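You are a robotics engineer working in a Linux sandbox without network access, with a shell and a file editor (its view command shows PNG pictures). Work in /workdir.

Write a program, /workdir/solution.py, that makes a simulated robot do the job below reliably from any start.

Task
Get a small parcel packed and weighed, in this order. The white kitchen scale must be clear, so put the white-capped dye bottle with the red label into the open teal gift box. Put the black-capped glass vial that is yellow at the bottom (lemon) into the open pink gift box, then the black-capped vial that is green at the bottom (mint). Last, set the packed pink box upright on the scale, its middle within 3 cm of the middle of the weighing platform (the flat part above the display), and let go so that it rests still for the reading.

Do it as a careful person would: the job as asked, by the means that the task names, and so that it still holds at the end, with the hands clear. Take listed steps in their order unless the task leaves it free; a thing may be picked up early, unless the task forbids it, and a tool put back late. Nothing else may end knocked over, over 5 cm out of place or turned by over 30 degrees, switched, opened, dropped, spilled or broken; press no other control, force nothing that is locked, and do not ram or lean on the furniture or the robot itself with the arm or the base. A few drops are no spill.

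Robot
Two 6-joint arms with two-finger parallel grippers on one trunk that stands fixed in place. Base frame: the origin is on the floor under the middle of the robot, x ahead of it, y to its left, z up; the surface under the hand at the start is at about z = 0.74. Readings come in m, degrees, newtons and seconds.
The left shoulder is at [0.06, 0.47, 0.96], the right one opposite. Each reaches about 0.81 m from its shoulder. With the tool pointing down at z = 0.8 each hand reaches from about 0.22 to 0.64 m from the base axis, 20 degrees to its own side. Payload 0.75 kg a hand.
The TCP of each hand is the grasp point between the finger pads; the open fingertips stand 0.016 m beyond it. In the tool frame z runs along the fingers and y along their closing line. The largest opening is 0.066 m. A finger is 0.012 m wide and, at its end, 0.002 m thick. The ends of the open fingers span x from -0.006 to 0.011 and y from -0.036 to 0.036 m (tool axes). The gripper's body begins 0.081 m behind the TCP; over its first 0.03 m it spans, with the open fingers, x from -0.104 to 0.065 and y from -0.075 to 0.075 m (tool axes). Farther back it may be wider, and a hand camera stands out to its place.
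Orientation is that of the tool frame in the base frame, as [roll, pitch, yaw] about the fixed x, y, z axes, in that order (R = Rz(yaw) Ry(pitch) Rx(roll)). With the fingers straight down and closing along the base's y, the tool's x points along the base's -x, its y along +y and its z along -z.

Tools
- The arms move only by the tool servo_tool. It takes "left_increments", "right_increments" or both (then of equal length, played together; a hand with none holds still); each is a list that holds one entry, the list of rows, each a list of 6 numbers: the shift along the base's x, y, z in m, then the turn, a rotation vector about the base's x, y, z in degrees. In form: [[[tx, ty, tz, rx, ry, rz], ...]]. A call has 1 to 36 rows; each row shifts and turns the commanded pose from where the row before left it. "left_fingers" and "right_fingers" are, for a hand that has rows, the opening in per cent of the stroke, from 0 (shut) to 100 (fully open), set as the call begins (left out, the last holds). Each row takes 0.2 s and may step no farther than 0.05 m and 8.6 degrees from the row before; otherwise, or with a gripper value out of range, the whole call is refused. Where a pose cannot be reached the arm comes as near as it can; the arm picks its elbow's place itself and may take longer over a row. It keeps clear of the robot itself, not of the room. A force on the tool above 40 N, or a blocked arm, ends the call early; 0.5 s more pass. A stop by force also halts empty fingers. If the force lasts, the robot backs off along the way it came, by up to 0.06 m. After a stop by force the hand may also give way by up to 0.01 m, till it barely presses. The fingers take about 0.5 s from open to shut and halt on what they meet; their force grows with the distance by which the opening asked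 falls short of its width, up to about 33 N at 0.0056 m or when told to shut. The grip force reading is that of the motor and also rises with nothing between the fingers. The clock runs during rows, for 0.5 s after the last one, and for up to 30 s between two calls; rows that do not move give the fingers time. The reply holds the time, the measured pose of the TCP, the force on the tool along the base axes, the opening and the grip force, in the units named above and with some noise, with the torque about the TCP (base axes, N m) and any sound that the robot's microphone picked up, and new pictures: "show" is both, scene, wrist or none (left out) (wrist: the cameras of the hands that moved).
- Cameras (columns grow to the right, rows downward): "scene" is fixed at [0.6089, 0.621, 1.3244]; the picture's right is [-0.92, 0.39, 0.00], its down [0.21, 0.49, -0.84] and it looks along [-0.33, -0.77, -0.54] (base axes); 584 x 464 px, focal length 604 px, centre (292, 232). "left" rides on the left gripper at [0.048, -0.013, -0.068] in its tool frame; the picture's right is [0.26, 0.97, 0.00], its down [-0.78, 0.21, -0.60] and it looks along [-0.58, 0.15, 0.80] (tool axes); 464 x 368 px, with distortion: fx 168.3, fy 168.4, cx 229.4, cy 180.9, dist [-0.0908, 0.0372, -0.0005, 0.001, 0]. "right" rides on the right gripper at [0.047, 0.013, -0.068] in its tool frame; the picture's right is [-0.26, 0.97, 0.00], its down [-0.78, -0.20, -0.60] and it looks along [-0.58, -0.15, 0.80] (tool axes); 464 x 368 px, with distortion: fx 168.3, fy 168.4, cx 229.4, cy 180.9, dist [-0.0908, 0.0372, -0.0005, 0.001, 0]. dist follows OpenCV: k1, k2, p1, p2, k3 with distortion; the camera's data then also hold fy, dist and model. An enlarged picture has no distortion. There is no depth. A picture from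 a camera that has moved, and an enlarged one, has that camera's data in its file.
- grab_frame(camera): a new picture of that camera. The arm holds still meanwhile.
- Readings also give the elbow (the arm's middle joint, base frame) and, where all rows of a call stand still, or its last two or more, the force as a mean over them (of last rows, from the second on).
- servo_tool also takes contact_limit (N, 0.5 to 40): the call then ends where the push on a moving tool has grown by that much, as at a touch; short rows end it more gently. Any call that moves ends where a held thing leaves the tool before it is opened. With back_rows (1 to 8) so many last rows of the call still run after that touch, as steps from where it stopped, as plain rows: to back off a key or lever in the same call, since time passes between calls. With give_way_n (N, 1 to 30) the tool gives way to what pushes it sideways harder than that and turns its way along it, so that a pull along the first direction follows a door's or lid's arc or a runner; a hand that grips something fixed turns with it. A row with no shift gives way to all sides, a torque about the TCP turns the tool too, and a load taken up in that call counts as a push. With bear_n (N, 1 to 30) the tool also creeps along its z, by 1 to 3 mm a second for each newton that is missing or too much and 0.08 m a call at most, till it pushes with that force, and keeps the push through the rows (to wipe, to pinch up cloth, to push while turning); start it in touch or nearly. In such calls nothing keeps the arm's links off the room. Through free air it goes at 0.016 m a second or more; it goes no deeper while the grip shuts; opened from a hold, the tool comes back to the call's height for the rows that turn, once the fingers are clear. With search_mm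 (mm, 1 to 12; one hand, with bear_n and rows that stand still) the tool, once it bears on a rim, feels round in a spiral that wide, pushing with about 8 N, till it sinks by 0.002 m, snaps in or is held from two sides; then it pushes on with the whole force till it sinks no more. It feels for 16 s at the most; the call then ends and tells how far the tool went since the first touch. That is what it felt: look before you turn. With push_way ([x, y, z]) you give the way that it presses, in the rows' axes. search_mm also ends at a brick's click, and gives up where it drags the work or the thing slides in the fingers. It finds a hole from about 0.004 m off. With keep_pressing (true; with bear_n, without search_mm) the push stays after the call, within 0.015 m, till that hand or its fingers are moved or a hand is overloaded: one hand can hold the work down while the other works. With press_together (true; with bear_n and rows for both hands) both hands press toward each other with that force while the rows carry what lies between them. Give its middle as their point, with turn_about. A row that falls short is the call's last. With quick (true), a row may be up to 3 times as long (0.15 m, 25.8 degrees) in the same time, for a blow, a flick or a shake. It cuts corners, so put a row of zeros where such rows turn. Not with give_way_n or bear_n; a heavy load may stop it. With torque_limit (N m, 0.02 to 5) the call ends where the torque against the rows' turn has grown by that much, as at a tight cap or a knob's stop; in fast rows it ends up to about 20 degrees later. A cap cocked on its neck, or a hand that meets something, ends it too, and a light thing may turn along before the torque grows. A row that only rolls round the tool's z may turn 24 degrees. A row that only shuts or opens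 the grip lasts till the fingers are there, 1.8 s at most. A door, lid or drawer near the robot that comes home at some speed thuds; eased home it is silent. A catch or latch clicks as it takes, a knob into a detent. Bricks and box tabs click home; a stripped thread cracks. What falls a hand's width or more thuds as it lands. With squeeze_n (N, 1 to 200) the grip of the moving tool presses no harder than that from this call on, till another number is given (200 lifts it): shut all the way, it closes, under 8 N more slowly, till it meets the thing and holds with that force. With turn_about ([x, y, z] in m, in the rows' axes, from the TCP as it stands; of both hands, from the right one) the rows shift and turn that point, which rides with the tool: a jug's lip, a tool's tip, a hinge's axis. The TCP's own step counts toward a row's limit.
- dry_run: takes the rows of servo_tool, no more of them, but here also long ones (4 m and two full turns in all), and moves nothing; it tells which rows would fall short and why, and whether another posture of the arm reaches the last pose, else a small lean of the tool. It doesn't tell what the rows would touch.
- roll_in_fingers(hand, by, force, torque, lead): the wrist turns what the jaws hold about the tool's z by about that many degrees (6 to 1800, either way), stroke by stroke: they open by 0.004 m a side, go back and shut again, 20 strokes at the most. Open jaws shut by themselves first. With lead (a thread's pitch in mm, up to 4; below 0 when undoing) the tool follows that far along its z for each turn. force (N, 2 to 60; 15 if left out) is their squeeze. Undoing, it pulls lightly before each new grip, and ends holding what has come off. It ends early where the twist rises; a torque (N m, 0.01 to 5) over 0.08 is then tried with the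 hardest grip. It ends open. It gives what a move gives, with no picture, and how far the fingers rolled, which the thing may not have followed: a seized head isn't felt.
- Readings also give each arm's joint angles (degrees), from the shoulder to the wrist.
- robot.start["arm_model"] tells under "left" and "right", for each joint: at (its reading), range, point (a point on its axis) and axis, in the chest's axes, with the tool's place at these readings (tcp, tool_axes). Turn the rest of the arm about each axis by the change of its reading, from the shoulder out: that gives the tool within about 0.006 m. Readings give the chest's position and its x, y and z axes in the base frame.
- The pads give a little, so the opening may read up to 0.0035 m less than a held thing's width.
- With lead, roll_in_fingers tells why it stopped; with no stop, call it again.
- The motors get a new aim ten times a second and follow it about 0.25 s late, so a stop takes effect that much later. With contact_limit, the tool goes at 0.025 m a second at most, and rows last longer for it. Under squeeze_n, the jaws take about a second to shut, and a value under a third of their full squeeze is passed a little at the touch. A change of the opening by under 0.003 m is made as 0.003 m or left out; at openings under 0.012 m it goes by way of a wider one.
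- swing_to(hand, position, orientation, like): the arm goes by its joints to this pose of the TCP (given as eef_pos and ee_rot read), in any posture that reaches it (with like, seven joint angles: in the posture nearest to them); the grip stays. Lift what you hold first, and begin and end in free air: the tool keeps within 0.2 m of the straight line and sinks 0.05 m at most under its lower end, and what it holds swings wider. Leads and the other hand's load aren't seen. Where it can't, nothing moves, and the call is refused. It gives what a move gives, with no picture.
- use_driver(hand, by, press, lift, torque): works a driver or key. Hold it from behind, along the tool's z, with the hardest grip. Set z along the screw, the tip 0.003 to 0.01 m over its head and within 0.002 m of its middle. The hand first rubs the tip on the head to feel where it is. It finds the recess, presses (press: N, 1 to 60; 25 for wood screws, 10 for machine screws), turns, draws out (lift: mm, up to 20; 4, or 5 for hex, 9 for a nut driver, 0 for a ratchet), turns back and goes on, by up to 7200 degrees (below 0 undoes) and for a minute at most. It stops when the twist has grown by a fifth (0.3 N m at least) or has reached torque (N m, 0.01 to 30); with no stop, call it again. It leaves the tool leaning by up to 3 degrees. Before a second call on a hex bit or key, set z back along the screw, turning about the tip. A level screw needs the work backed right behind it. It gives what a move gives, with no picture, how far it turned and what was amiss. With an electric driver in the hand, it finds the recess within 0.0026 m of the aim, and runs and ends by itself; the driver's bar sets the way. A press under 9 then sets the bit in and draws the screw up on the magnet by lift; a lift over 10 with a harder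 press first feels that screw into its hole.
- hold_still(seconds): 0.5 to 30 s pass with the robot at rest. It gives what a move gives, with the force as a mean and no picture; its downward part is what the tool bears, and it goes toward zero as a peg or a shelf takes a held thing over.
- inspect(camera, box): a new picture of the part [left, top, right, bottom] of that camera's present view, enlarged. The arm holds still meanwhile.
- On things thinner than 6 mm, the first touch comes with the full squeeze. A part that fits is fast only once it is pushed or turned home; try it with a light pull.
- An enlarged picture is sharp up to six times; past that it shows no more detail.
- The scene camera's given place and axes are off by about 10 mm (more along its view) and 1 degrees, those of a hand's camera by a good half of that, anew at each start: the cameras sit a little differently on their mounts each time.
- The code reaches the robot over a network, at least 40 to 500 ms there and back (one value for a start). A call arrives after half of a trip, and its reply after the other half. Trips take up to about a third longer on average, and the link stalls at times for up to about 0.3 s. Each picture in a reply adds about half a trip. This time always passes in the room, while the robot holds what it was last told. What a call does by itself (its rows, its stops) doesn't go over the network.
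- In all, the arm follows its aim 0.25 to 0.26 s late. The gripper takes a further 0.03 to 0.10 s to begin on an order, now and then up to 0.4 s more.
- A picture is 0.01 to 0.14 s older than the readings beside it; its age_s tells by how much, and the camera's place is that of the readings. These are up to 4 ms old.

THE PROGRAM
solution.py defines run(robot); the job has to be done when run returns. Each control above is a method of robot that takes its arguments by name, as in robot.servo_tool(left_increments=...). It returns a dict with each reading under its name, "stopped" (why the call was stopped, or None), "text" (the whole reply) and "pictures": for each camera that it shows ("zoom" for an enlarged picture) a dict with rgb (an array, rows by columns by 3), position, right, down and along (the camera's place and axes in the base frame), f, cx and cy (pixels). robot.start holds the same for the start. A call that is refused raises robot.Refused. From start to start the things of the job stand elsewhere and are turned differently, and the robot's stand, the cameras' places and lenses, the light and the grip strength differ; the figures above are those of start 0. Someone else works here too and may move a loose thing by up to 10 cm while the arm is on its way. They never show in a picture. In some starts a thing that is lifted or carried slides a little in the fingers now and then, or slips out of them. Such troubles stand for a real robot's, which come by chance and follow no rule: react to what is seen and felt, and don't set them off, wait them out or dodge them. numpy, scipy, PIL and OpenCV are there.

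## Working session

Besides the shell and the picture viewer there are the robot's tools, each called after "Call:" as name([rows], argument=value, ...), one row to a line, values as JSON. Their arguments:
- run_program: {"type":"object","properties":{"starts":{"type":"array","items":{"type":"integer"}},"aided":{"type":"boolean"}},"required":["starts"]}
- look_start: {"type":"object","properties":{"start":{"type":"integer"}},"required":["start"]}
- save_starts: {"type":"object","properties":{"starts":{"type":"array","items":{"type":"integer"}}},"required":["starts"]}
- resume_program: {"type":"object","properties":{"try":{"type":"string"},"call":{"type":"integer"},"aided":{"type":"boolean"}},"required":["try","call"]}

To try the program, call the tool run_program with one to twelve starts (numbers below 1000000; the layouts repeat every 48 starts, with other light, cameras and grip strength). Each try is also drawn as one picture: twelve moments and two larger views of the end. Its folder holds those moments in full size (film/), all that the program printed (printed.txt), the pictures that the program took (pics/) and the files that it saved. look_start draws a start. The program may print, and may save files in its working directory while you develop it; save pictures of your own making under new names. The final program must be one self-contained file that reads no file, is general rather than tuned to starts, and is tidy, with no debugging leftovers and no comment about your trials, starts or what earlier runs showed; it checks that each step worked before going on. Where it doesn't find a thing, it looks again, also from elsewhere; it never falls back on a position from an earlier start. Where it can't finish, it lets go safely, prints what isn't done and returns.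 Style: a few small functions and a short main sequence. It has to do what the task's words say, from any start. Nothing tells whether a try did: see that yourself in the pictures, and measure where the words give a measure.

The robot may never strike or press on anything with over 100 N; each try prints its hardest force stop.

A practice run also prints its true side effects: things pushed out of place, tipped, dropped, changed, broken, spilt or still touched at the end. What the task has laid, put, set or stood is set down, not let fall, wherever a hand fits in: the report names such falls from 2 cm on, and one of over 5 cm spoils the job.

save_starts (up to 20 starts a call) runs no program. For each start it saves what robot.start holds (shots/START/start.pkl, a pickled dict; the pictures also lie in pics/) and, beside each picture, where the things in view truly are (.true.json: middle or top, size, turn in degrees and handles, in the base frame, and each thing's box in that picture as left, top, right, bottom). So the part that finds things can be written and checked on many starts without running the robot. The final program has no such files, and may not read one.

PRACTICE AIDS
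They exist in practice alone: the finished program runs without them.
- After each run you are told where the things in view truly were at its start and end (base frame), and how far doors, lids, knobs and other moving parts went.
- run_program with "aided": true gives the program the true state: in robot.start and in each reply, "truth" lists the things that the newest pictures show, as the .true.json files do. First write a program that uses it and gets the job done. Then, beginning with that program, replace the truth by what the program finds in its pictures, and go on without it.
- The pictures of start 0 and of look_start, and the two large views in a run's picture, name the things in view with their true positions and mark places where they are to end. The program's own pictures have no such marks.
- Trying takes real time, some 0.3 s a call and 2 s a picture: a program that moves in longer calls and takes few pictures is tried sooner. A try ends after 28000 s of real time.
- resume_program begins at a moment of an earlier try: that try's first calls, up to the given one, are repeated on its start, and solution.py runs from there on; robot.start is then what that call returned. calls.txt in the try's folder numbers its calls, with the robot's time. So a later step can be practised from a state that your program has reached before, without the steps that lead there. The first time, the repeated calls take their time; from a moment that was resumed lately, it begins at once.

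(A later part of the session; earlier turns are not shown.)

```bash
cd /workdir && cat solution.py | head -420
```

```text
"""Packs a parcel and sets it on the kitchen scale.

Things are found by fitting their outlines to the edges in a picture. Each of them is then moved in the
same way: plan a grip and a place with room for the hand, close in by eye, carry, set down by touch, check.
"""
from contextlib import suppress
from dataclasses import dataclass
from functools import cache, partial

import cv2
import numpy as np
from scipy.spatial.transform import Rotation

UP = np.array([0.0, 0.0, 1.0])
TABLE = 0.74
WORK_MIDDLE, WORK_HALF = np.array([0.49, 0.0, TABLE]), np.array([0.3, 0.42])
NEARBY, BOX_FLOOR = np.array([0.12, 0.12]), np.array([0.05, 0.05])
STAND_FRONT, STAND_TOP = 0.18, 0.83
TRAVEL_HEIGHT = 0.94
ASIDE = 0.032
TILTS = range(0, 49, 4)
TRIES, RETAKES = 10, 3

STROKE = 0.066
ARM_LENGTH, HAND_LENGTH = 0.606, 0.2
EASY_STRETCH, FULL_STRETCH = 0.566, 0.58
PAD = np.array([0.003, 0.0, 0.008])
LENS = np.array([0.048, 0.0, -0.068])
# A finger's cross-sections in the tool frame: z, lowest x, highest x, thickness.
FINGER = np.array([[16, -2, 8, 3], [-20, -16, 16, 18], [-32, -21, 18, 21], [-46, -28, 27, 23], [-68, -24, 20, 23]]) / 1000
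# Opposite corners of the rail, the top plate, the camera and the housing.
HAND_BLOCKS = np.array([[[-25, -75, -72], [15, 75, -72]], [[-35, -50, -92], [30, 50, -92]],
                        [[39, -25, -90], [62, 25, -70]], [[-102, -21, -95], [-62, 21, -95]]]) / 1000

PINK, TEAL, PALE, WHITE, DARK, GLASS, UNRED, ANY = range(8)


class Setback(Exception):
    """Something went wrong that a new try may put right."""


class Impasse(Exception):
    """The job can't go on."""


# ---------------------------------------------------------------- geometry

def turn(axis, degrees):
    return Rotation.from_rotvec(np.multiply(axis, degrees), degrees=True).as_matrix()


def twist(start, end):
    """The rotation vector, in degrees, that turns one orientation into another."""
    return Rotation.from_matrix(end @ start.T).as_rotvec(degrees=True)


def length(v):
    return np.linalg.norm(v, axis=-1)


def unit(v):
    return v / (length(v)[..., None] + 1e-12)


def level(v):
    return v * [1.0, 1.0, 0.0]


def bearing(v):
    return np.degrees(np.arctan2(v[..., 1], v[..., 0]))


def ramp(v, zero, one):
    return np.clip((v - zero) / (one - zero), 0, 1)


def grid(low, high, step):
    ticks = [np.linspace(a, b, int(np.ceil(abs(b - a) / step - 1e-6)) + 1) for a, b in zip(low, high)]
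    return np.stack(np.meshgrid(*ticks), -1).reshape(-1, 3)


def ring(radius, height, angles):
    angles = np.asarray(angles, float)
    return np.c_[radius * np.cos(angles), radius * np.sin(angles), np.full(len(angles), height)]


def tool_axes(heading, tilt, bank=0):
    """Fingers down, leaning by tilt toward the heading and by bank to its side."""
    return turn(UP, heading) @ turn([1, 0, 0], bank) @ turn([0, -1, 0], tilt) @ np.diag([-1.0, 1.0, -1.0])


def heading_of(R):
    return bearing(R[:, 1]) - 90


def pinch(value, fine, limit):
    """A cost that starts where a value stops being fine, and is 1 at its limit."""
    return np.maximum((value - fine) / (limit - fine), 0) ** 4


@dataclass
class Pose:
    p: np.ndarray
    R: np.ndarray

    def out(self, points):
        return np.asarray(points) @ self.R.T + self.p

    def into(self, points):
        return (np.asarray(points) - self.p) @ self.R

    def __mul__(self, other):
        return Pose(self.out(other.p), self.R @ other.R)

    def inverse(self):
        return Pose(-self.p @ self.R, self.R.T)

    def shifted(self, by):
        return Pose(self.p + by, self.R)

    def at_height(self, z):
        return self.shifted((z - self.p[2]) * UP)

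    def plumb(self):
        """The same place and heading of a tool, with the fingers straight down."""
        return Pose(self.p, tool_axes(heading_of(self.R), 0))

    def backed_off(self):
        """A pose at travel height from which the hand's camera sees where the fingers will be."""
        return self.shifted(self.R[:, 2] * (TRAVEL_HEIGHT - self.p[2]) / min(self.R[2, 2], -0.8)).at_height(TRAVEL_HEIGHT)


# ---------------------------------------------------------------- pictures

def colour_cast(picture):
    """The tint of a picture's grey surfaces, as a factor for each channel."""
    rgb = cv2.blur(picture["rgb"], (3, 3)).reshape(-1, 3) + 6.0
    tint = rgb / rgb[:, 1:2]
    grey = (length(np.log(tint)) < 0.25) & (rgb[:, 1] > 70) & (rgb.max(1) < 245)
    return np.median(tint[grey], 0) if grey.mean() > 0.02 else np.ones(3)


class View:
    """A picture with its corrected camera, and a map for each kind of surface."""

    def __init__(self, picture, correction, cast):
        self.picture = picture
        self.eye = correction.out(picture["position"])
        self.axes = np.array([picture["right"], picture["down"], picture["along"]]) @ correction.R.T
        self.rgb = (cv2.GaussianBlur(picture["rgb"].astype(np.float32), (0, 0), 0.8) + 6) / cast.astype(np.float32)
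        r, g, b = np.moveaxis(self.rgb, 2, 0)
        warm, blue, light = np.log(r / g), np.log(b / g), np.maximum(r, g)
        pink = ramp(warm, .2, .35) * ramp(warm, 1.2, .9) * ramp(blue + .08 * warm, .06, .14) * ramp(light, 30, 45)
        teal = ramp(warm, -.2, -.45) * ramp(abs(blue), .4, .25)
        grey = ramp(np.hypot(warm, blue), .5, .25)
        self.tone = np.sqrt(self.rgb)
        self.maps = np.stack([pink - teal, teal - pink, grey * ramp(light, 25, 45), grey * ramp(light, 60, 100),
                              -1.5 * np.log(light), -1.5 * np.log(np.maximum(r - .8 * g, 0) + 12), -3 * warm, np.log(g)], -1)
        self.clear = np.zeros(r.shape, np.uint8)
        self.uncover()

    def uncover(self):
        self.clear[2:-2, 2:-2] = 1

    def cover(self, points):
        """Marks what lies behind the hull of these points as hidden."""
        points = points[unit(points - self.eye) @ self.axes[2] > 0.35]
        if len(points) > 2:
            hull = cv2.convexHull(self.project(points).astype(np.int32))
            cv2.fillConvexPoly(self.clear, hull, 0)
            cv2.polylines(self.clear, [hull], True, 0, 5)

    def project(self, points):
        c = self.picture
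        q = (np.asarray(points) - self.eye) @ self.axes.T
        x, y = np.moveaxis(np.clip(q[..., :2] / np.maximum(q[..., 2:], 1e-4), -4, 4), -1, 0)
        if "dist" in c:
            k1, k2, p1, p2, _ = c["dist"]
            rr = x * x + y * y
            k = 1 + rr * (k1 + rr * k2)
            x, y = x * k + 2 * p1 * x * y + p2 * (rr + 2 * x * x), y * k + p1 * (rr + 2 * y * y) + 2 * p2 * x * y
        return np.stack([c["cx"] + c["f"] * x, c["cy"] + c.get("fy", c["f"]) * y], -1) - 0.5

    def pixels_per_metre(self, points):
        return self.picture["f"] / np.maximum((points - self.eye) @ self.axes[2], 0.6 * length(points - self.eye))

    def index(self, uv):
        h, w = self.clear.shape
        return np.clip(uv[..., 1] + .5, 0, h - 1).astype(int), np.clip(uv[..., 0] + .5, 0, w - 1).astype(int)

    def colours(self, points):
        """The colours at those of the points that can be seen, or None if they are too few."""
        at = self.index(self.project(points))
        seen = self.clear[at] > 0
        return self.rgb[at][seen] if seen.mean() > 0.3 else None

    def colour(self, points):
        colours = self.colours(points)
        return None if colours is None else np.median(colours, 0)

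    def across(self, edges, pose):
        """Middles of the projected segments, and unit normals toward the surface that they bound."""
        a, b = self.project(pose.out(edges[:, :3])), self.project(pose.out(edges[:, 3:6]))
        along = unit(b - a)
        return (a + b) / 2, np.stack([along[..., 1], -along[..., 0]], -1)

    def contrast(self, uv, step, kind):
        """How much more a surface shows just inside than just outside, and whether both places can be seen."""
        inner, outer = self.index(uv + step), self.index(uv - step)
        seen = self.clear[inner] & self.clear[outer]
        more = np.clip(self.maps[inner + (kind,)] - self.maps[outer + (kind,)], -1, 1) * seen
        return np.where(kind == ANY, abs(more), more), seen


def path(points, kind):
    """Segments along the points; seen from the camera, the surface `kind` lies on their left."""
    return np.c_[points[:-1], points[1:], np.full(len(points) - 1, kind)]


def line(a, b, kind, n):
    return path(np.linspace(a, b, n + 1), kind)


def best_place(view, edges, places, R, margin):
    """The score and the pose of the place at which these edges agree best with the picture."""
    uv, normal = view.across(edges, Pose(places[:, None], R))
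    width = np.maximum(margin * view.pixels_per_metre(Pose(places.mean(0), R).out(edges[:, :3])), 1.5)
    contrast, seen = view.contrast(uv, normal * width[:, None], edges[:, 6].astype(int))
    score = contrast.sum(1) / (0.5 * seen.sum(1) + 0.5 * len(edges))
    return score.max(), Pose(places[score.argmax()], R)


def find_edges(view, edges, pose, reach, width):
    """For each segment: the nearest fitting edge in the picture, its normal, its strength, and whether it's in view."""
    uv, normal = view.across(edges, pose)
    offsets = np.linspace(-1, 1, 2 * int(2 * min(reach.max(), 40)) + 1)
    probe = uv[:, None] + offsets[:, None] * (normal * reach[:, None])[:, None]
    kind = edges[:, 6:].astype(int)
    step = (normal * width[:, None])[:, None]
    fits, seen = view.contrast(probe, step, kind)
    pale_on_pale = (kind == PALE) * view.maps[view.index(probe + step) + (PALE,)]
    fits = np.maximum(fits, seen * np.where(kind == ANY, 1, 0.35 * pale_on_pale))
    inner, outer = (cv2.remap(view.tone, (probe + side * normal[:, None]).astype(np.float32), None, cv2.INTER_LINEAR)
                    for side in (1, -1))
    sharp = length(inner - outer)
    best = np.arange(len(edges)), (sharp * ramp(fits, 0.1, 0.5) * (1 - 0.5 * offsets ** 2)).argmax(1)
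    return probe[best], normal, ramp(sharp[best], 0.25, 0.8) * ramp(fits[best], 0.15, 0.5), seen[:, len(offsets) // 2]


@dataclass
class Fit:
    pose: Pose
    match: float
    seen: float
    spread: np.ndarray
    marks: bool | None = None  # whether the thing's own marks show; None where they are out of sight

    @property
    def worth(self):
        return self.match * np.sqrt(self.seen)


def refine(view, outline, start, slack, reach):
    """Moves a pose till the outline lies on the picture's edges. slack: likely shifts (m) and turns (degrees)."""
    def moved(x):
        return Pose(start.p + x[:3] * slack[:3], turn(x[3:], slack[3:]) @ start.R)

    x = np.zeros(6)
    for stage in range(6):
        edges = outline(moved(x).into(view.eye))
        zoom = np.maximum(view.pixels_per_metre(moved(x).out(edges[:, :3])), view.pixels_per_metre(start.p))
        span = np.geomspace(np.maximum(reach * zoom, 3.0), 2.5, 6)[stage]
        target, normal, strength, seen = find_edges(view, edges, moved(x), span, np.maximum(0.3 * reach * zoom, 2.0))
        for _ in range(3):
            miss, *nudged = (((target - view.across(edges, moved(x + d))[0]) * normal).sum(1)
                             for d in 1e-3 * np.eye(7, 6, -1))
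            slope = (miss - nudged) / 1e-3
            weighted = slope * strength / (1 + (miss / (0.35 * span)) ** 2) ** 2 / (1 + 0.2 * span) ** 2
            doubt = np.linalg.inv(weighted @ slope.T + np.eye(6))
            x = x + doubt @ (weighted @ miss - x)
    match = (strength * seen * ramp(abs(miss) / np.maximum(0.0006 * zoom, 1), 2.0, 1.0)).sum() / max(seen.sum(), 1)
    return Fit(moved(x), match, seen.mean(), np.sqrt(np.diag(doubt)) * slack)


# ---------------------------------------------------------------- things

class Thing:
    """A thing's frame has its origin in the middle of its foot. pose is where it was last seen."""
    margin, slack = 0.008, np.array([0.012, 0.012, 0.006, 1.5, 1.5, 8])

    def __init__(self, name):
        self.name, self.pose, self.contents = name, None, []
        self.fallen = False

    def seen_at(self, pose):
        self.pose = pose

    def middle(self, pose=None):
        return (pose or self.pose).out(self.height / 2 * UP)

    def core(self, pose=None):
        """The middle, and a point near the top."""
        return (pose or self.pose).out(np.outer([0.5, 0.88], self.height * UP))

    def stance(self, R):
        """The resting pose nearest to an orientation, from the point on the ground under the thing's middle."""
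        return Pose(np.zeros(3), turn(UP, bearing(R[:, 0])))

    def look_alikes(self, pose):
        """The pose and, if the thing is hard to tell from that, the one with its ends swapped."""
        swapped = Pose(pose.p + 2 * level(self.middle(pose) - pose.p), turn(UP, 180) @ pose.R)
        return [pose, swapped] if isinstance(self, Scale) or lying(pose.R) else [pose]

    def searches(self):
        """Sets of stances in which to look for the thing, each with the margin (m) by which its edges may be off."""
        yield [self.stance(turn(UP, angle)) for angle in range(0, self.symmetry, 10)], self.margin

    def inset(self, points):
        """How far inside the thing's footprint the points lie."""
        beyond = abs(self.pose.into(points)[..., :2]) - self.half
        return -length(np.maximum(beyond, 0)) - np.minimum(beyond.max(-1), 0)

    def aside(self, points):
        return -self.inset(points)

    def distance(self, points, hollow):
        """How far the points are from the thing or, if it's hollow, from its walls; below zero within them."""
        aside, above = self.aside(points), self.pose.into(points)[..., 2] - self.height
        if hollow:  # steeper near a wall, which is thinner than the hand's points are apart
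            aside = np.minimum(abs(aside), 3 * abs(aside) - 0.012)
        return np.hypot(np.maximum(aside, 0), np.maximum(above, 0)) + np.minimum(np.maximum(aside, above), 0)

    def grasp(self, point, R):
        """The tool's pose for a grip at a point of the thing, with the fingertips kept off the ground."""
        tool = Pose(self.pose.out(point) - R @ PAD, R)
        spare = tool.out(hand_points(self.opening))[:, 2].min() - self.pose.out(self.surface())[:, 2].min()
        return tool.shifted(max(0.003 - spare, 0) * UP)


class Scale(Thing):
    """Its x axis points away from the display."""
    half, height = np.array([0.11, 0.085]), 0.018
    pan, button = np.array([0.018, 0.0, 0.018]), np.array([-0.086, -0.055, 0.0])
    symmetry = 180

    def outline(self, eye):
        (x, y), z, c = self.half, self.height, 0.015
        sides = [([x, c - y], [x, y - c]), ([x - c, y], [c - x, y]), ([-x, y - c], [-x, c - y]), ([c - x, -y], [x - c, -y])]
        facing = np.array([eye[0] - x, eye[1] - y, -eye[0] - x, -eye[1] - y]) > 0
        rim = [line([*a, z - 0.005 * near], [*b, z - 0.005 * near], WHITE, 14) for (a, b), near in zip(sides, facing)]
        button = path(ring(0.009, z, np.linspace(0, 2 * np.pi, 11)) + self.button, DARK)
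        display = [line([-0.074, -0.027, z], [-0.074, 0.027, z], DARK, 5), line([-0.097, 0.027, z], [-0.097, -0.027, z], DARK, 5)]
        return np.vstack(rim + display + [button])

    def shows(self, view, pose):
        """Whether the button and the display, as far as they are in sight, are dark on a white top."""
        angles, strip = np.arange(12) * np.pi / 6, grid([0, -0.022, 0], [0.008, 0.022, 0], 0.004)
        marks = [(ring(0.005, 0, angles) + self.button, ring(0.014, 0, angles) + self.button, 0.75),
                 (strip - [0.087, 0, 0], strip - [0.068, 0, 0], 0.92)]
        verdicts = []
        for mark, beside, darker in marks:
            mark, beside = (view.colour(pose.out(part + self.height * UP)) for part in (mark, beside))
            if mark is not None and beside is not None and mark.min() < 240:  # glare may wash a mark out
                verdicts.append(mark[0] < darker * beside[0] and beside[0] < 1.5 * beside[1])
        return all(verdicts) if verdicts else None

    def spots(self):
        return self.pose.out([self.pan]), 0.0

    def bears(self, box):
        """Whether the box stands upright on the middle of the platform."""
        return length(level(box.pose.p - self.pose.out(self.pan))) < 0.018 and box.pose.R[2, 2] > 0.99


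class Box(Thing):
    half, height, floor = np.array([0.0655, 0.0655]), 0.097, 0.004
    corners = half[0] * np.array([[1, -1, 0], [1, 1, 0], [-1, 1, 0], [-1, -1, 0]])
    walls = list(zip(corners, np.roll(corners, -1, 0)))
    symmetry = 90
    width, opening = 0.002, 0.034
    pace, droop = 0.007, 0.012

    def __init__(self, name, colour):
        super().__init__(name)
        self.colour, self.set_aside = colour, False

    def seen_at(self, pose):
        """Takes the box to have turned as little as its looks allow, and its contents to have gone along."""
        if self.pose:
            quarters = round(bearing(self.pose.R.T @ pose.R[:, 0]) / 90)
            pose = Pose(pose.p, pose.R @ turn(UP, -90 * quarters))
        for thing in self.contents:
            thing.pose = pose * self.pose.inverse() * thing.pose
        self.pose = pose

    def outline(self, eye):
        facing = np.array([eye[0], eye[1], -eye[0], -eye[1]]) > self.half[0] + 0.06 * (eye[2] - self.height)
        top, parts = self.height * UP, []
        for i, (a, b) in enumerate(self.walls):
            parts.append(line(a + top, b + top, PALE, 14))
            if facing[i]:
                parts += [line(b + top, a + top, self.colour, 6), line(a, b, self.colour, 6)]
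                if not facing[i - 1]:
                    parts.append(line(a + top, a, self.colour, 6))
                if not facing[(i + 1) % 4]:
                    parts.append(line(b, b + top, self.colour, 6))
        return np.vstack(parts)

    def shows(self, view, pose):
        """Whether the outer walls have the box's colour."""
        eye = pose.into(view.eye)
        points = [a + (b - a) * along + height * UP for a, b in self.walls if unit(eye - a) @ unit(a + b) > 0.12
                  for along in (0.12, 0.22, 0.32, 0.68, 0.78, 0.88) for height in (0.025, 0.05, 0.075)]
        at = view.index(view.project(pose.out(np.reshape(points, (-1, 3)))))
        if view.clear[at].sum() > 7:
            return bool(np.average(view.maps[at + (self.colour,)] > 0.3, weights=view.clear[at]) > 0.4)

    def surface(self):
        return np.vstack([np.linspace(a, b, 10) + z * UP for a, b in self.walls for z in (0, self.height)])
```

View /workdir/runs/033_start174/film.png

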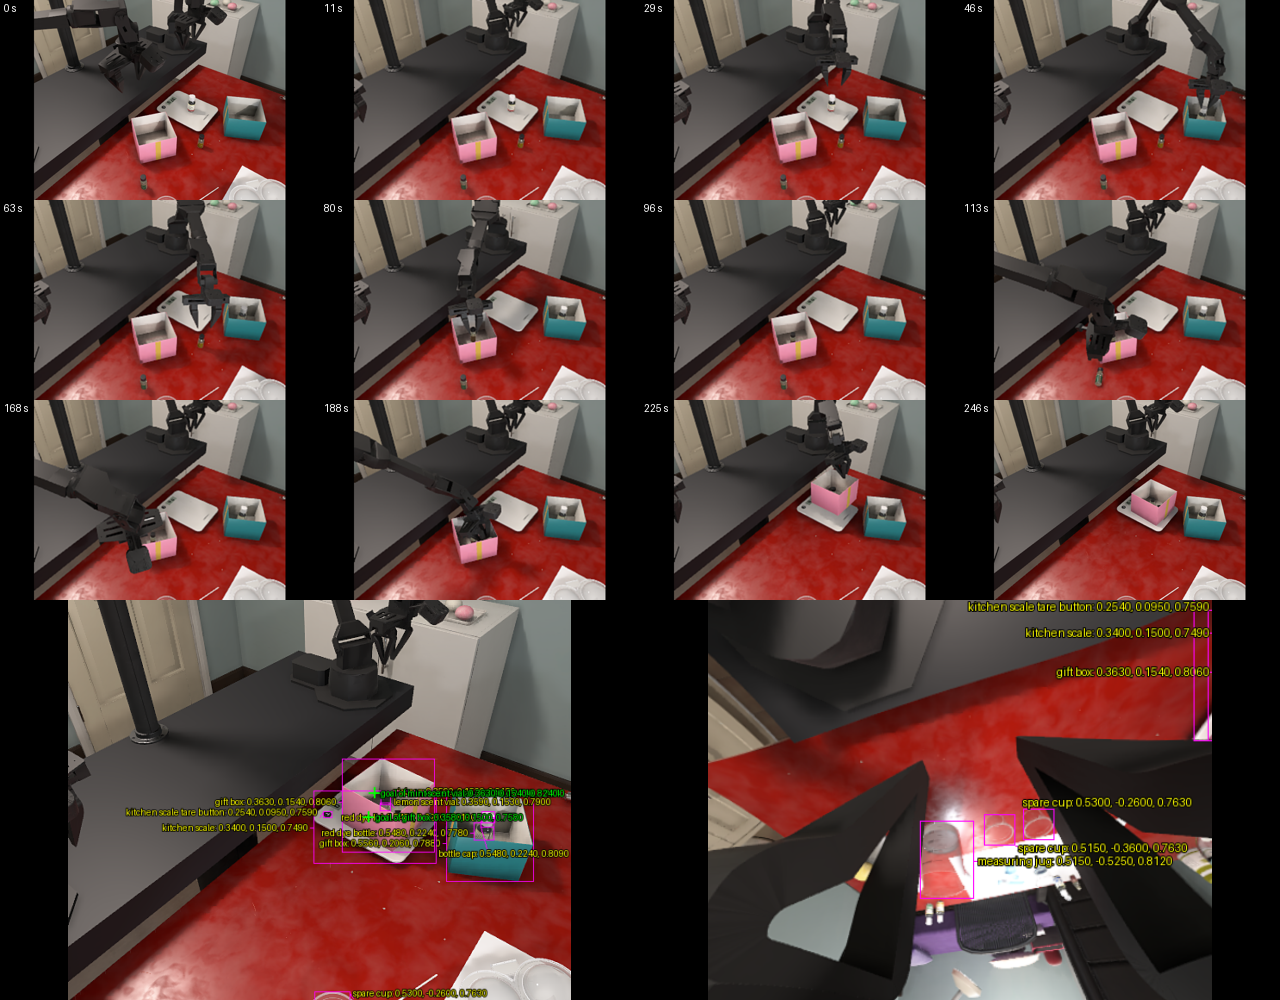

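View /workdir/runs/033_start173/film.png

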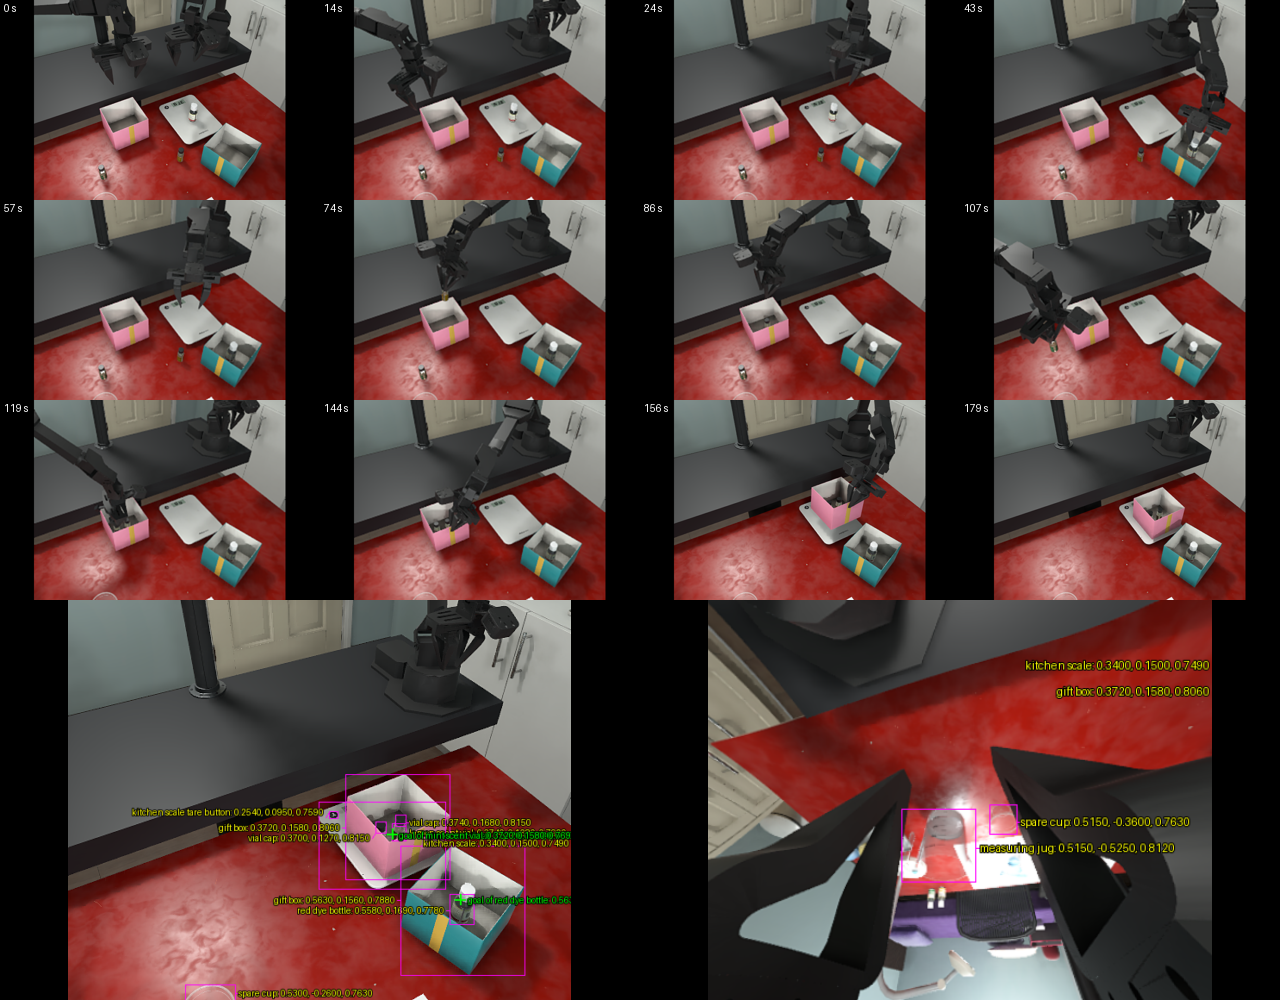

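```bash
cd /workdir && for d in runs/033_start*; do echo "== $d $(cmp $d/solution.py solution.py && echo same)"; cat $d/printed.txt; done; grep -nE "open\(|pickle|truth|imwrite|\.save|start [0-9]" solution.py
```

```text
== runs/033_start170 same
The parcel is packed and stands on the scale.
== runs/033_start171 same
The parcel is packed and stands on the scale.
== runs/033_start172 same
The parcel is packed and stands on the scale.
== runs/033_start173 same
The parcel is packed and stands on the scale.
== runs/033_start174 same
Trying again: the mint vial has slipped out
The parcel is packed and stands on the scale.
== runs/033_start175 same
The parcel is packed and stands on the scale.
== runs/033_start176 same
The parcel is packed and stands on the scale.
== runs/033_start177 same
The parcel is packed and stands on the scale.
== runs/033_start178 same
The parcel is packed and stands on the scale.
== runs/033_start179 same
The parcel is packed and stands on the scale.
== runs/033_start180 same
The parcel is packed and stands on the scale.
== runs/033_start181 same
The parcel is packed and stands on the scale.
```

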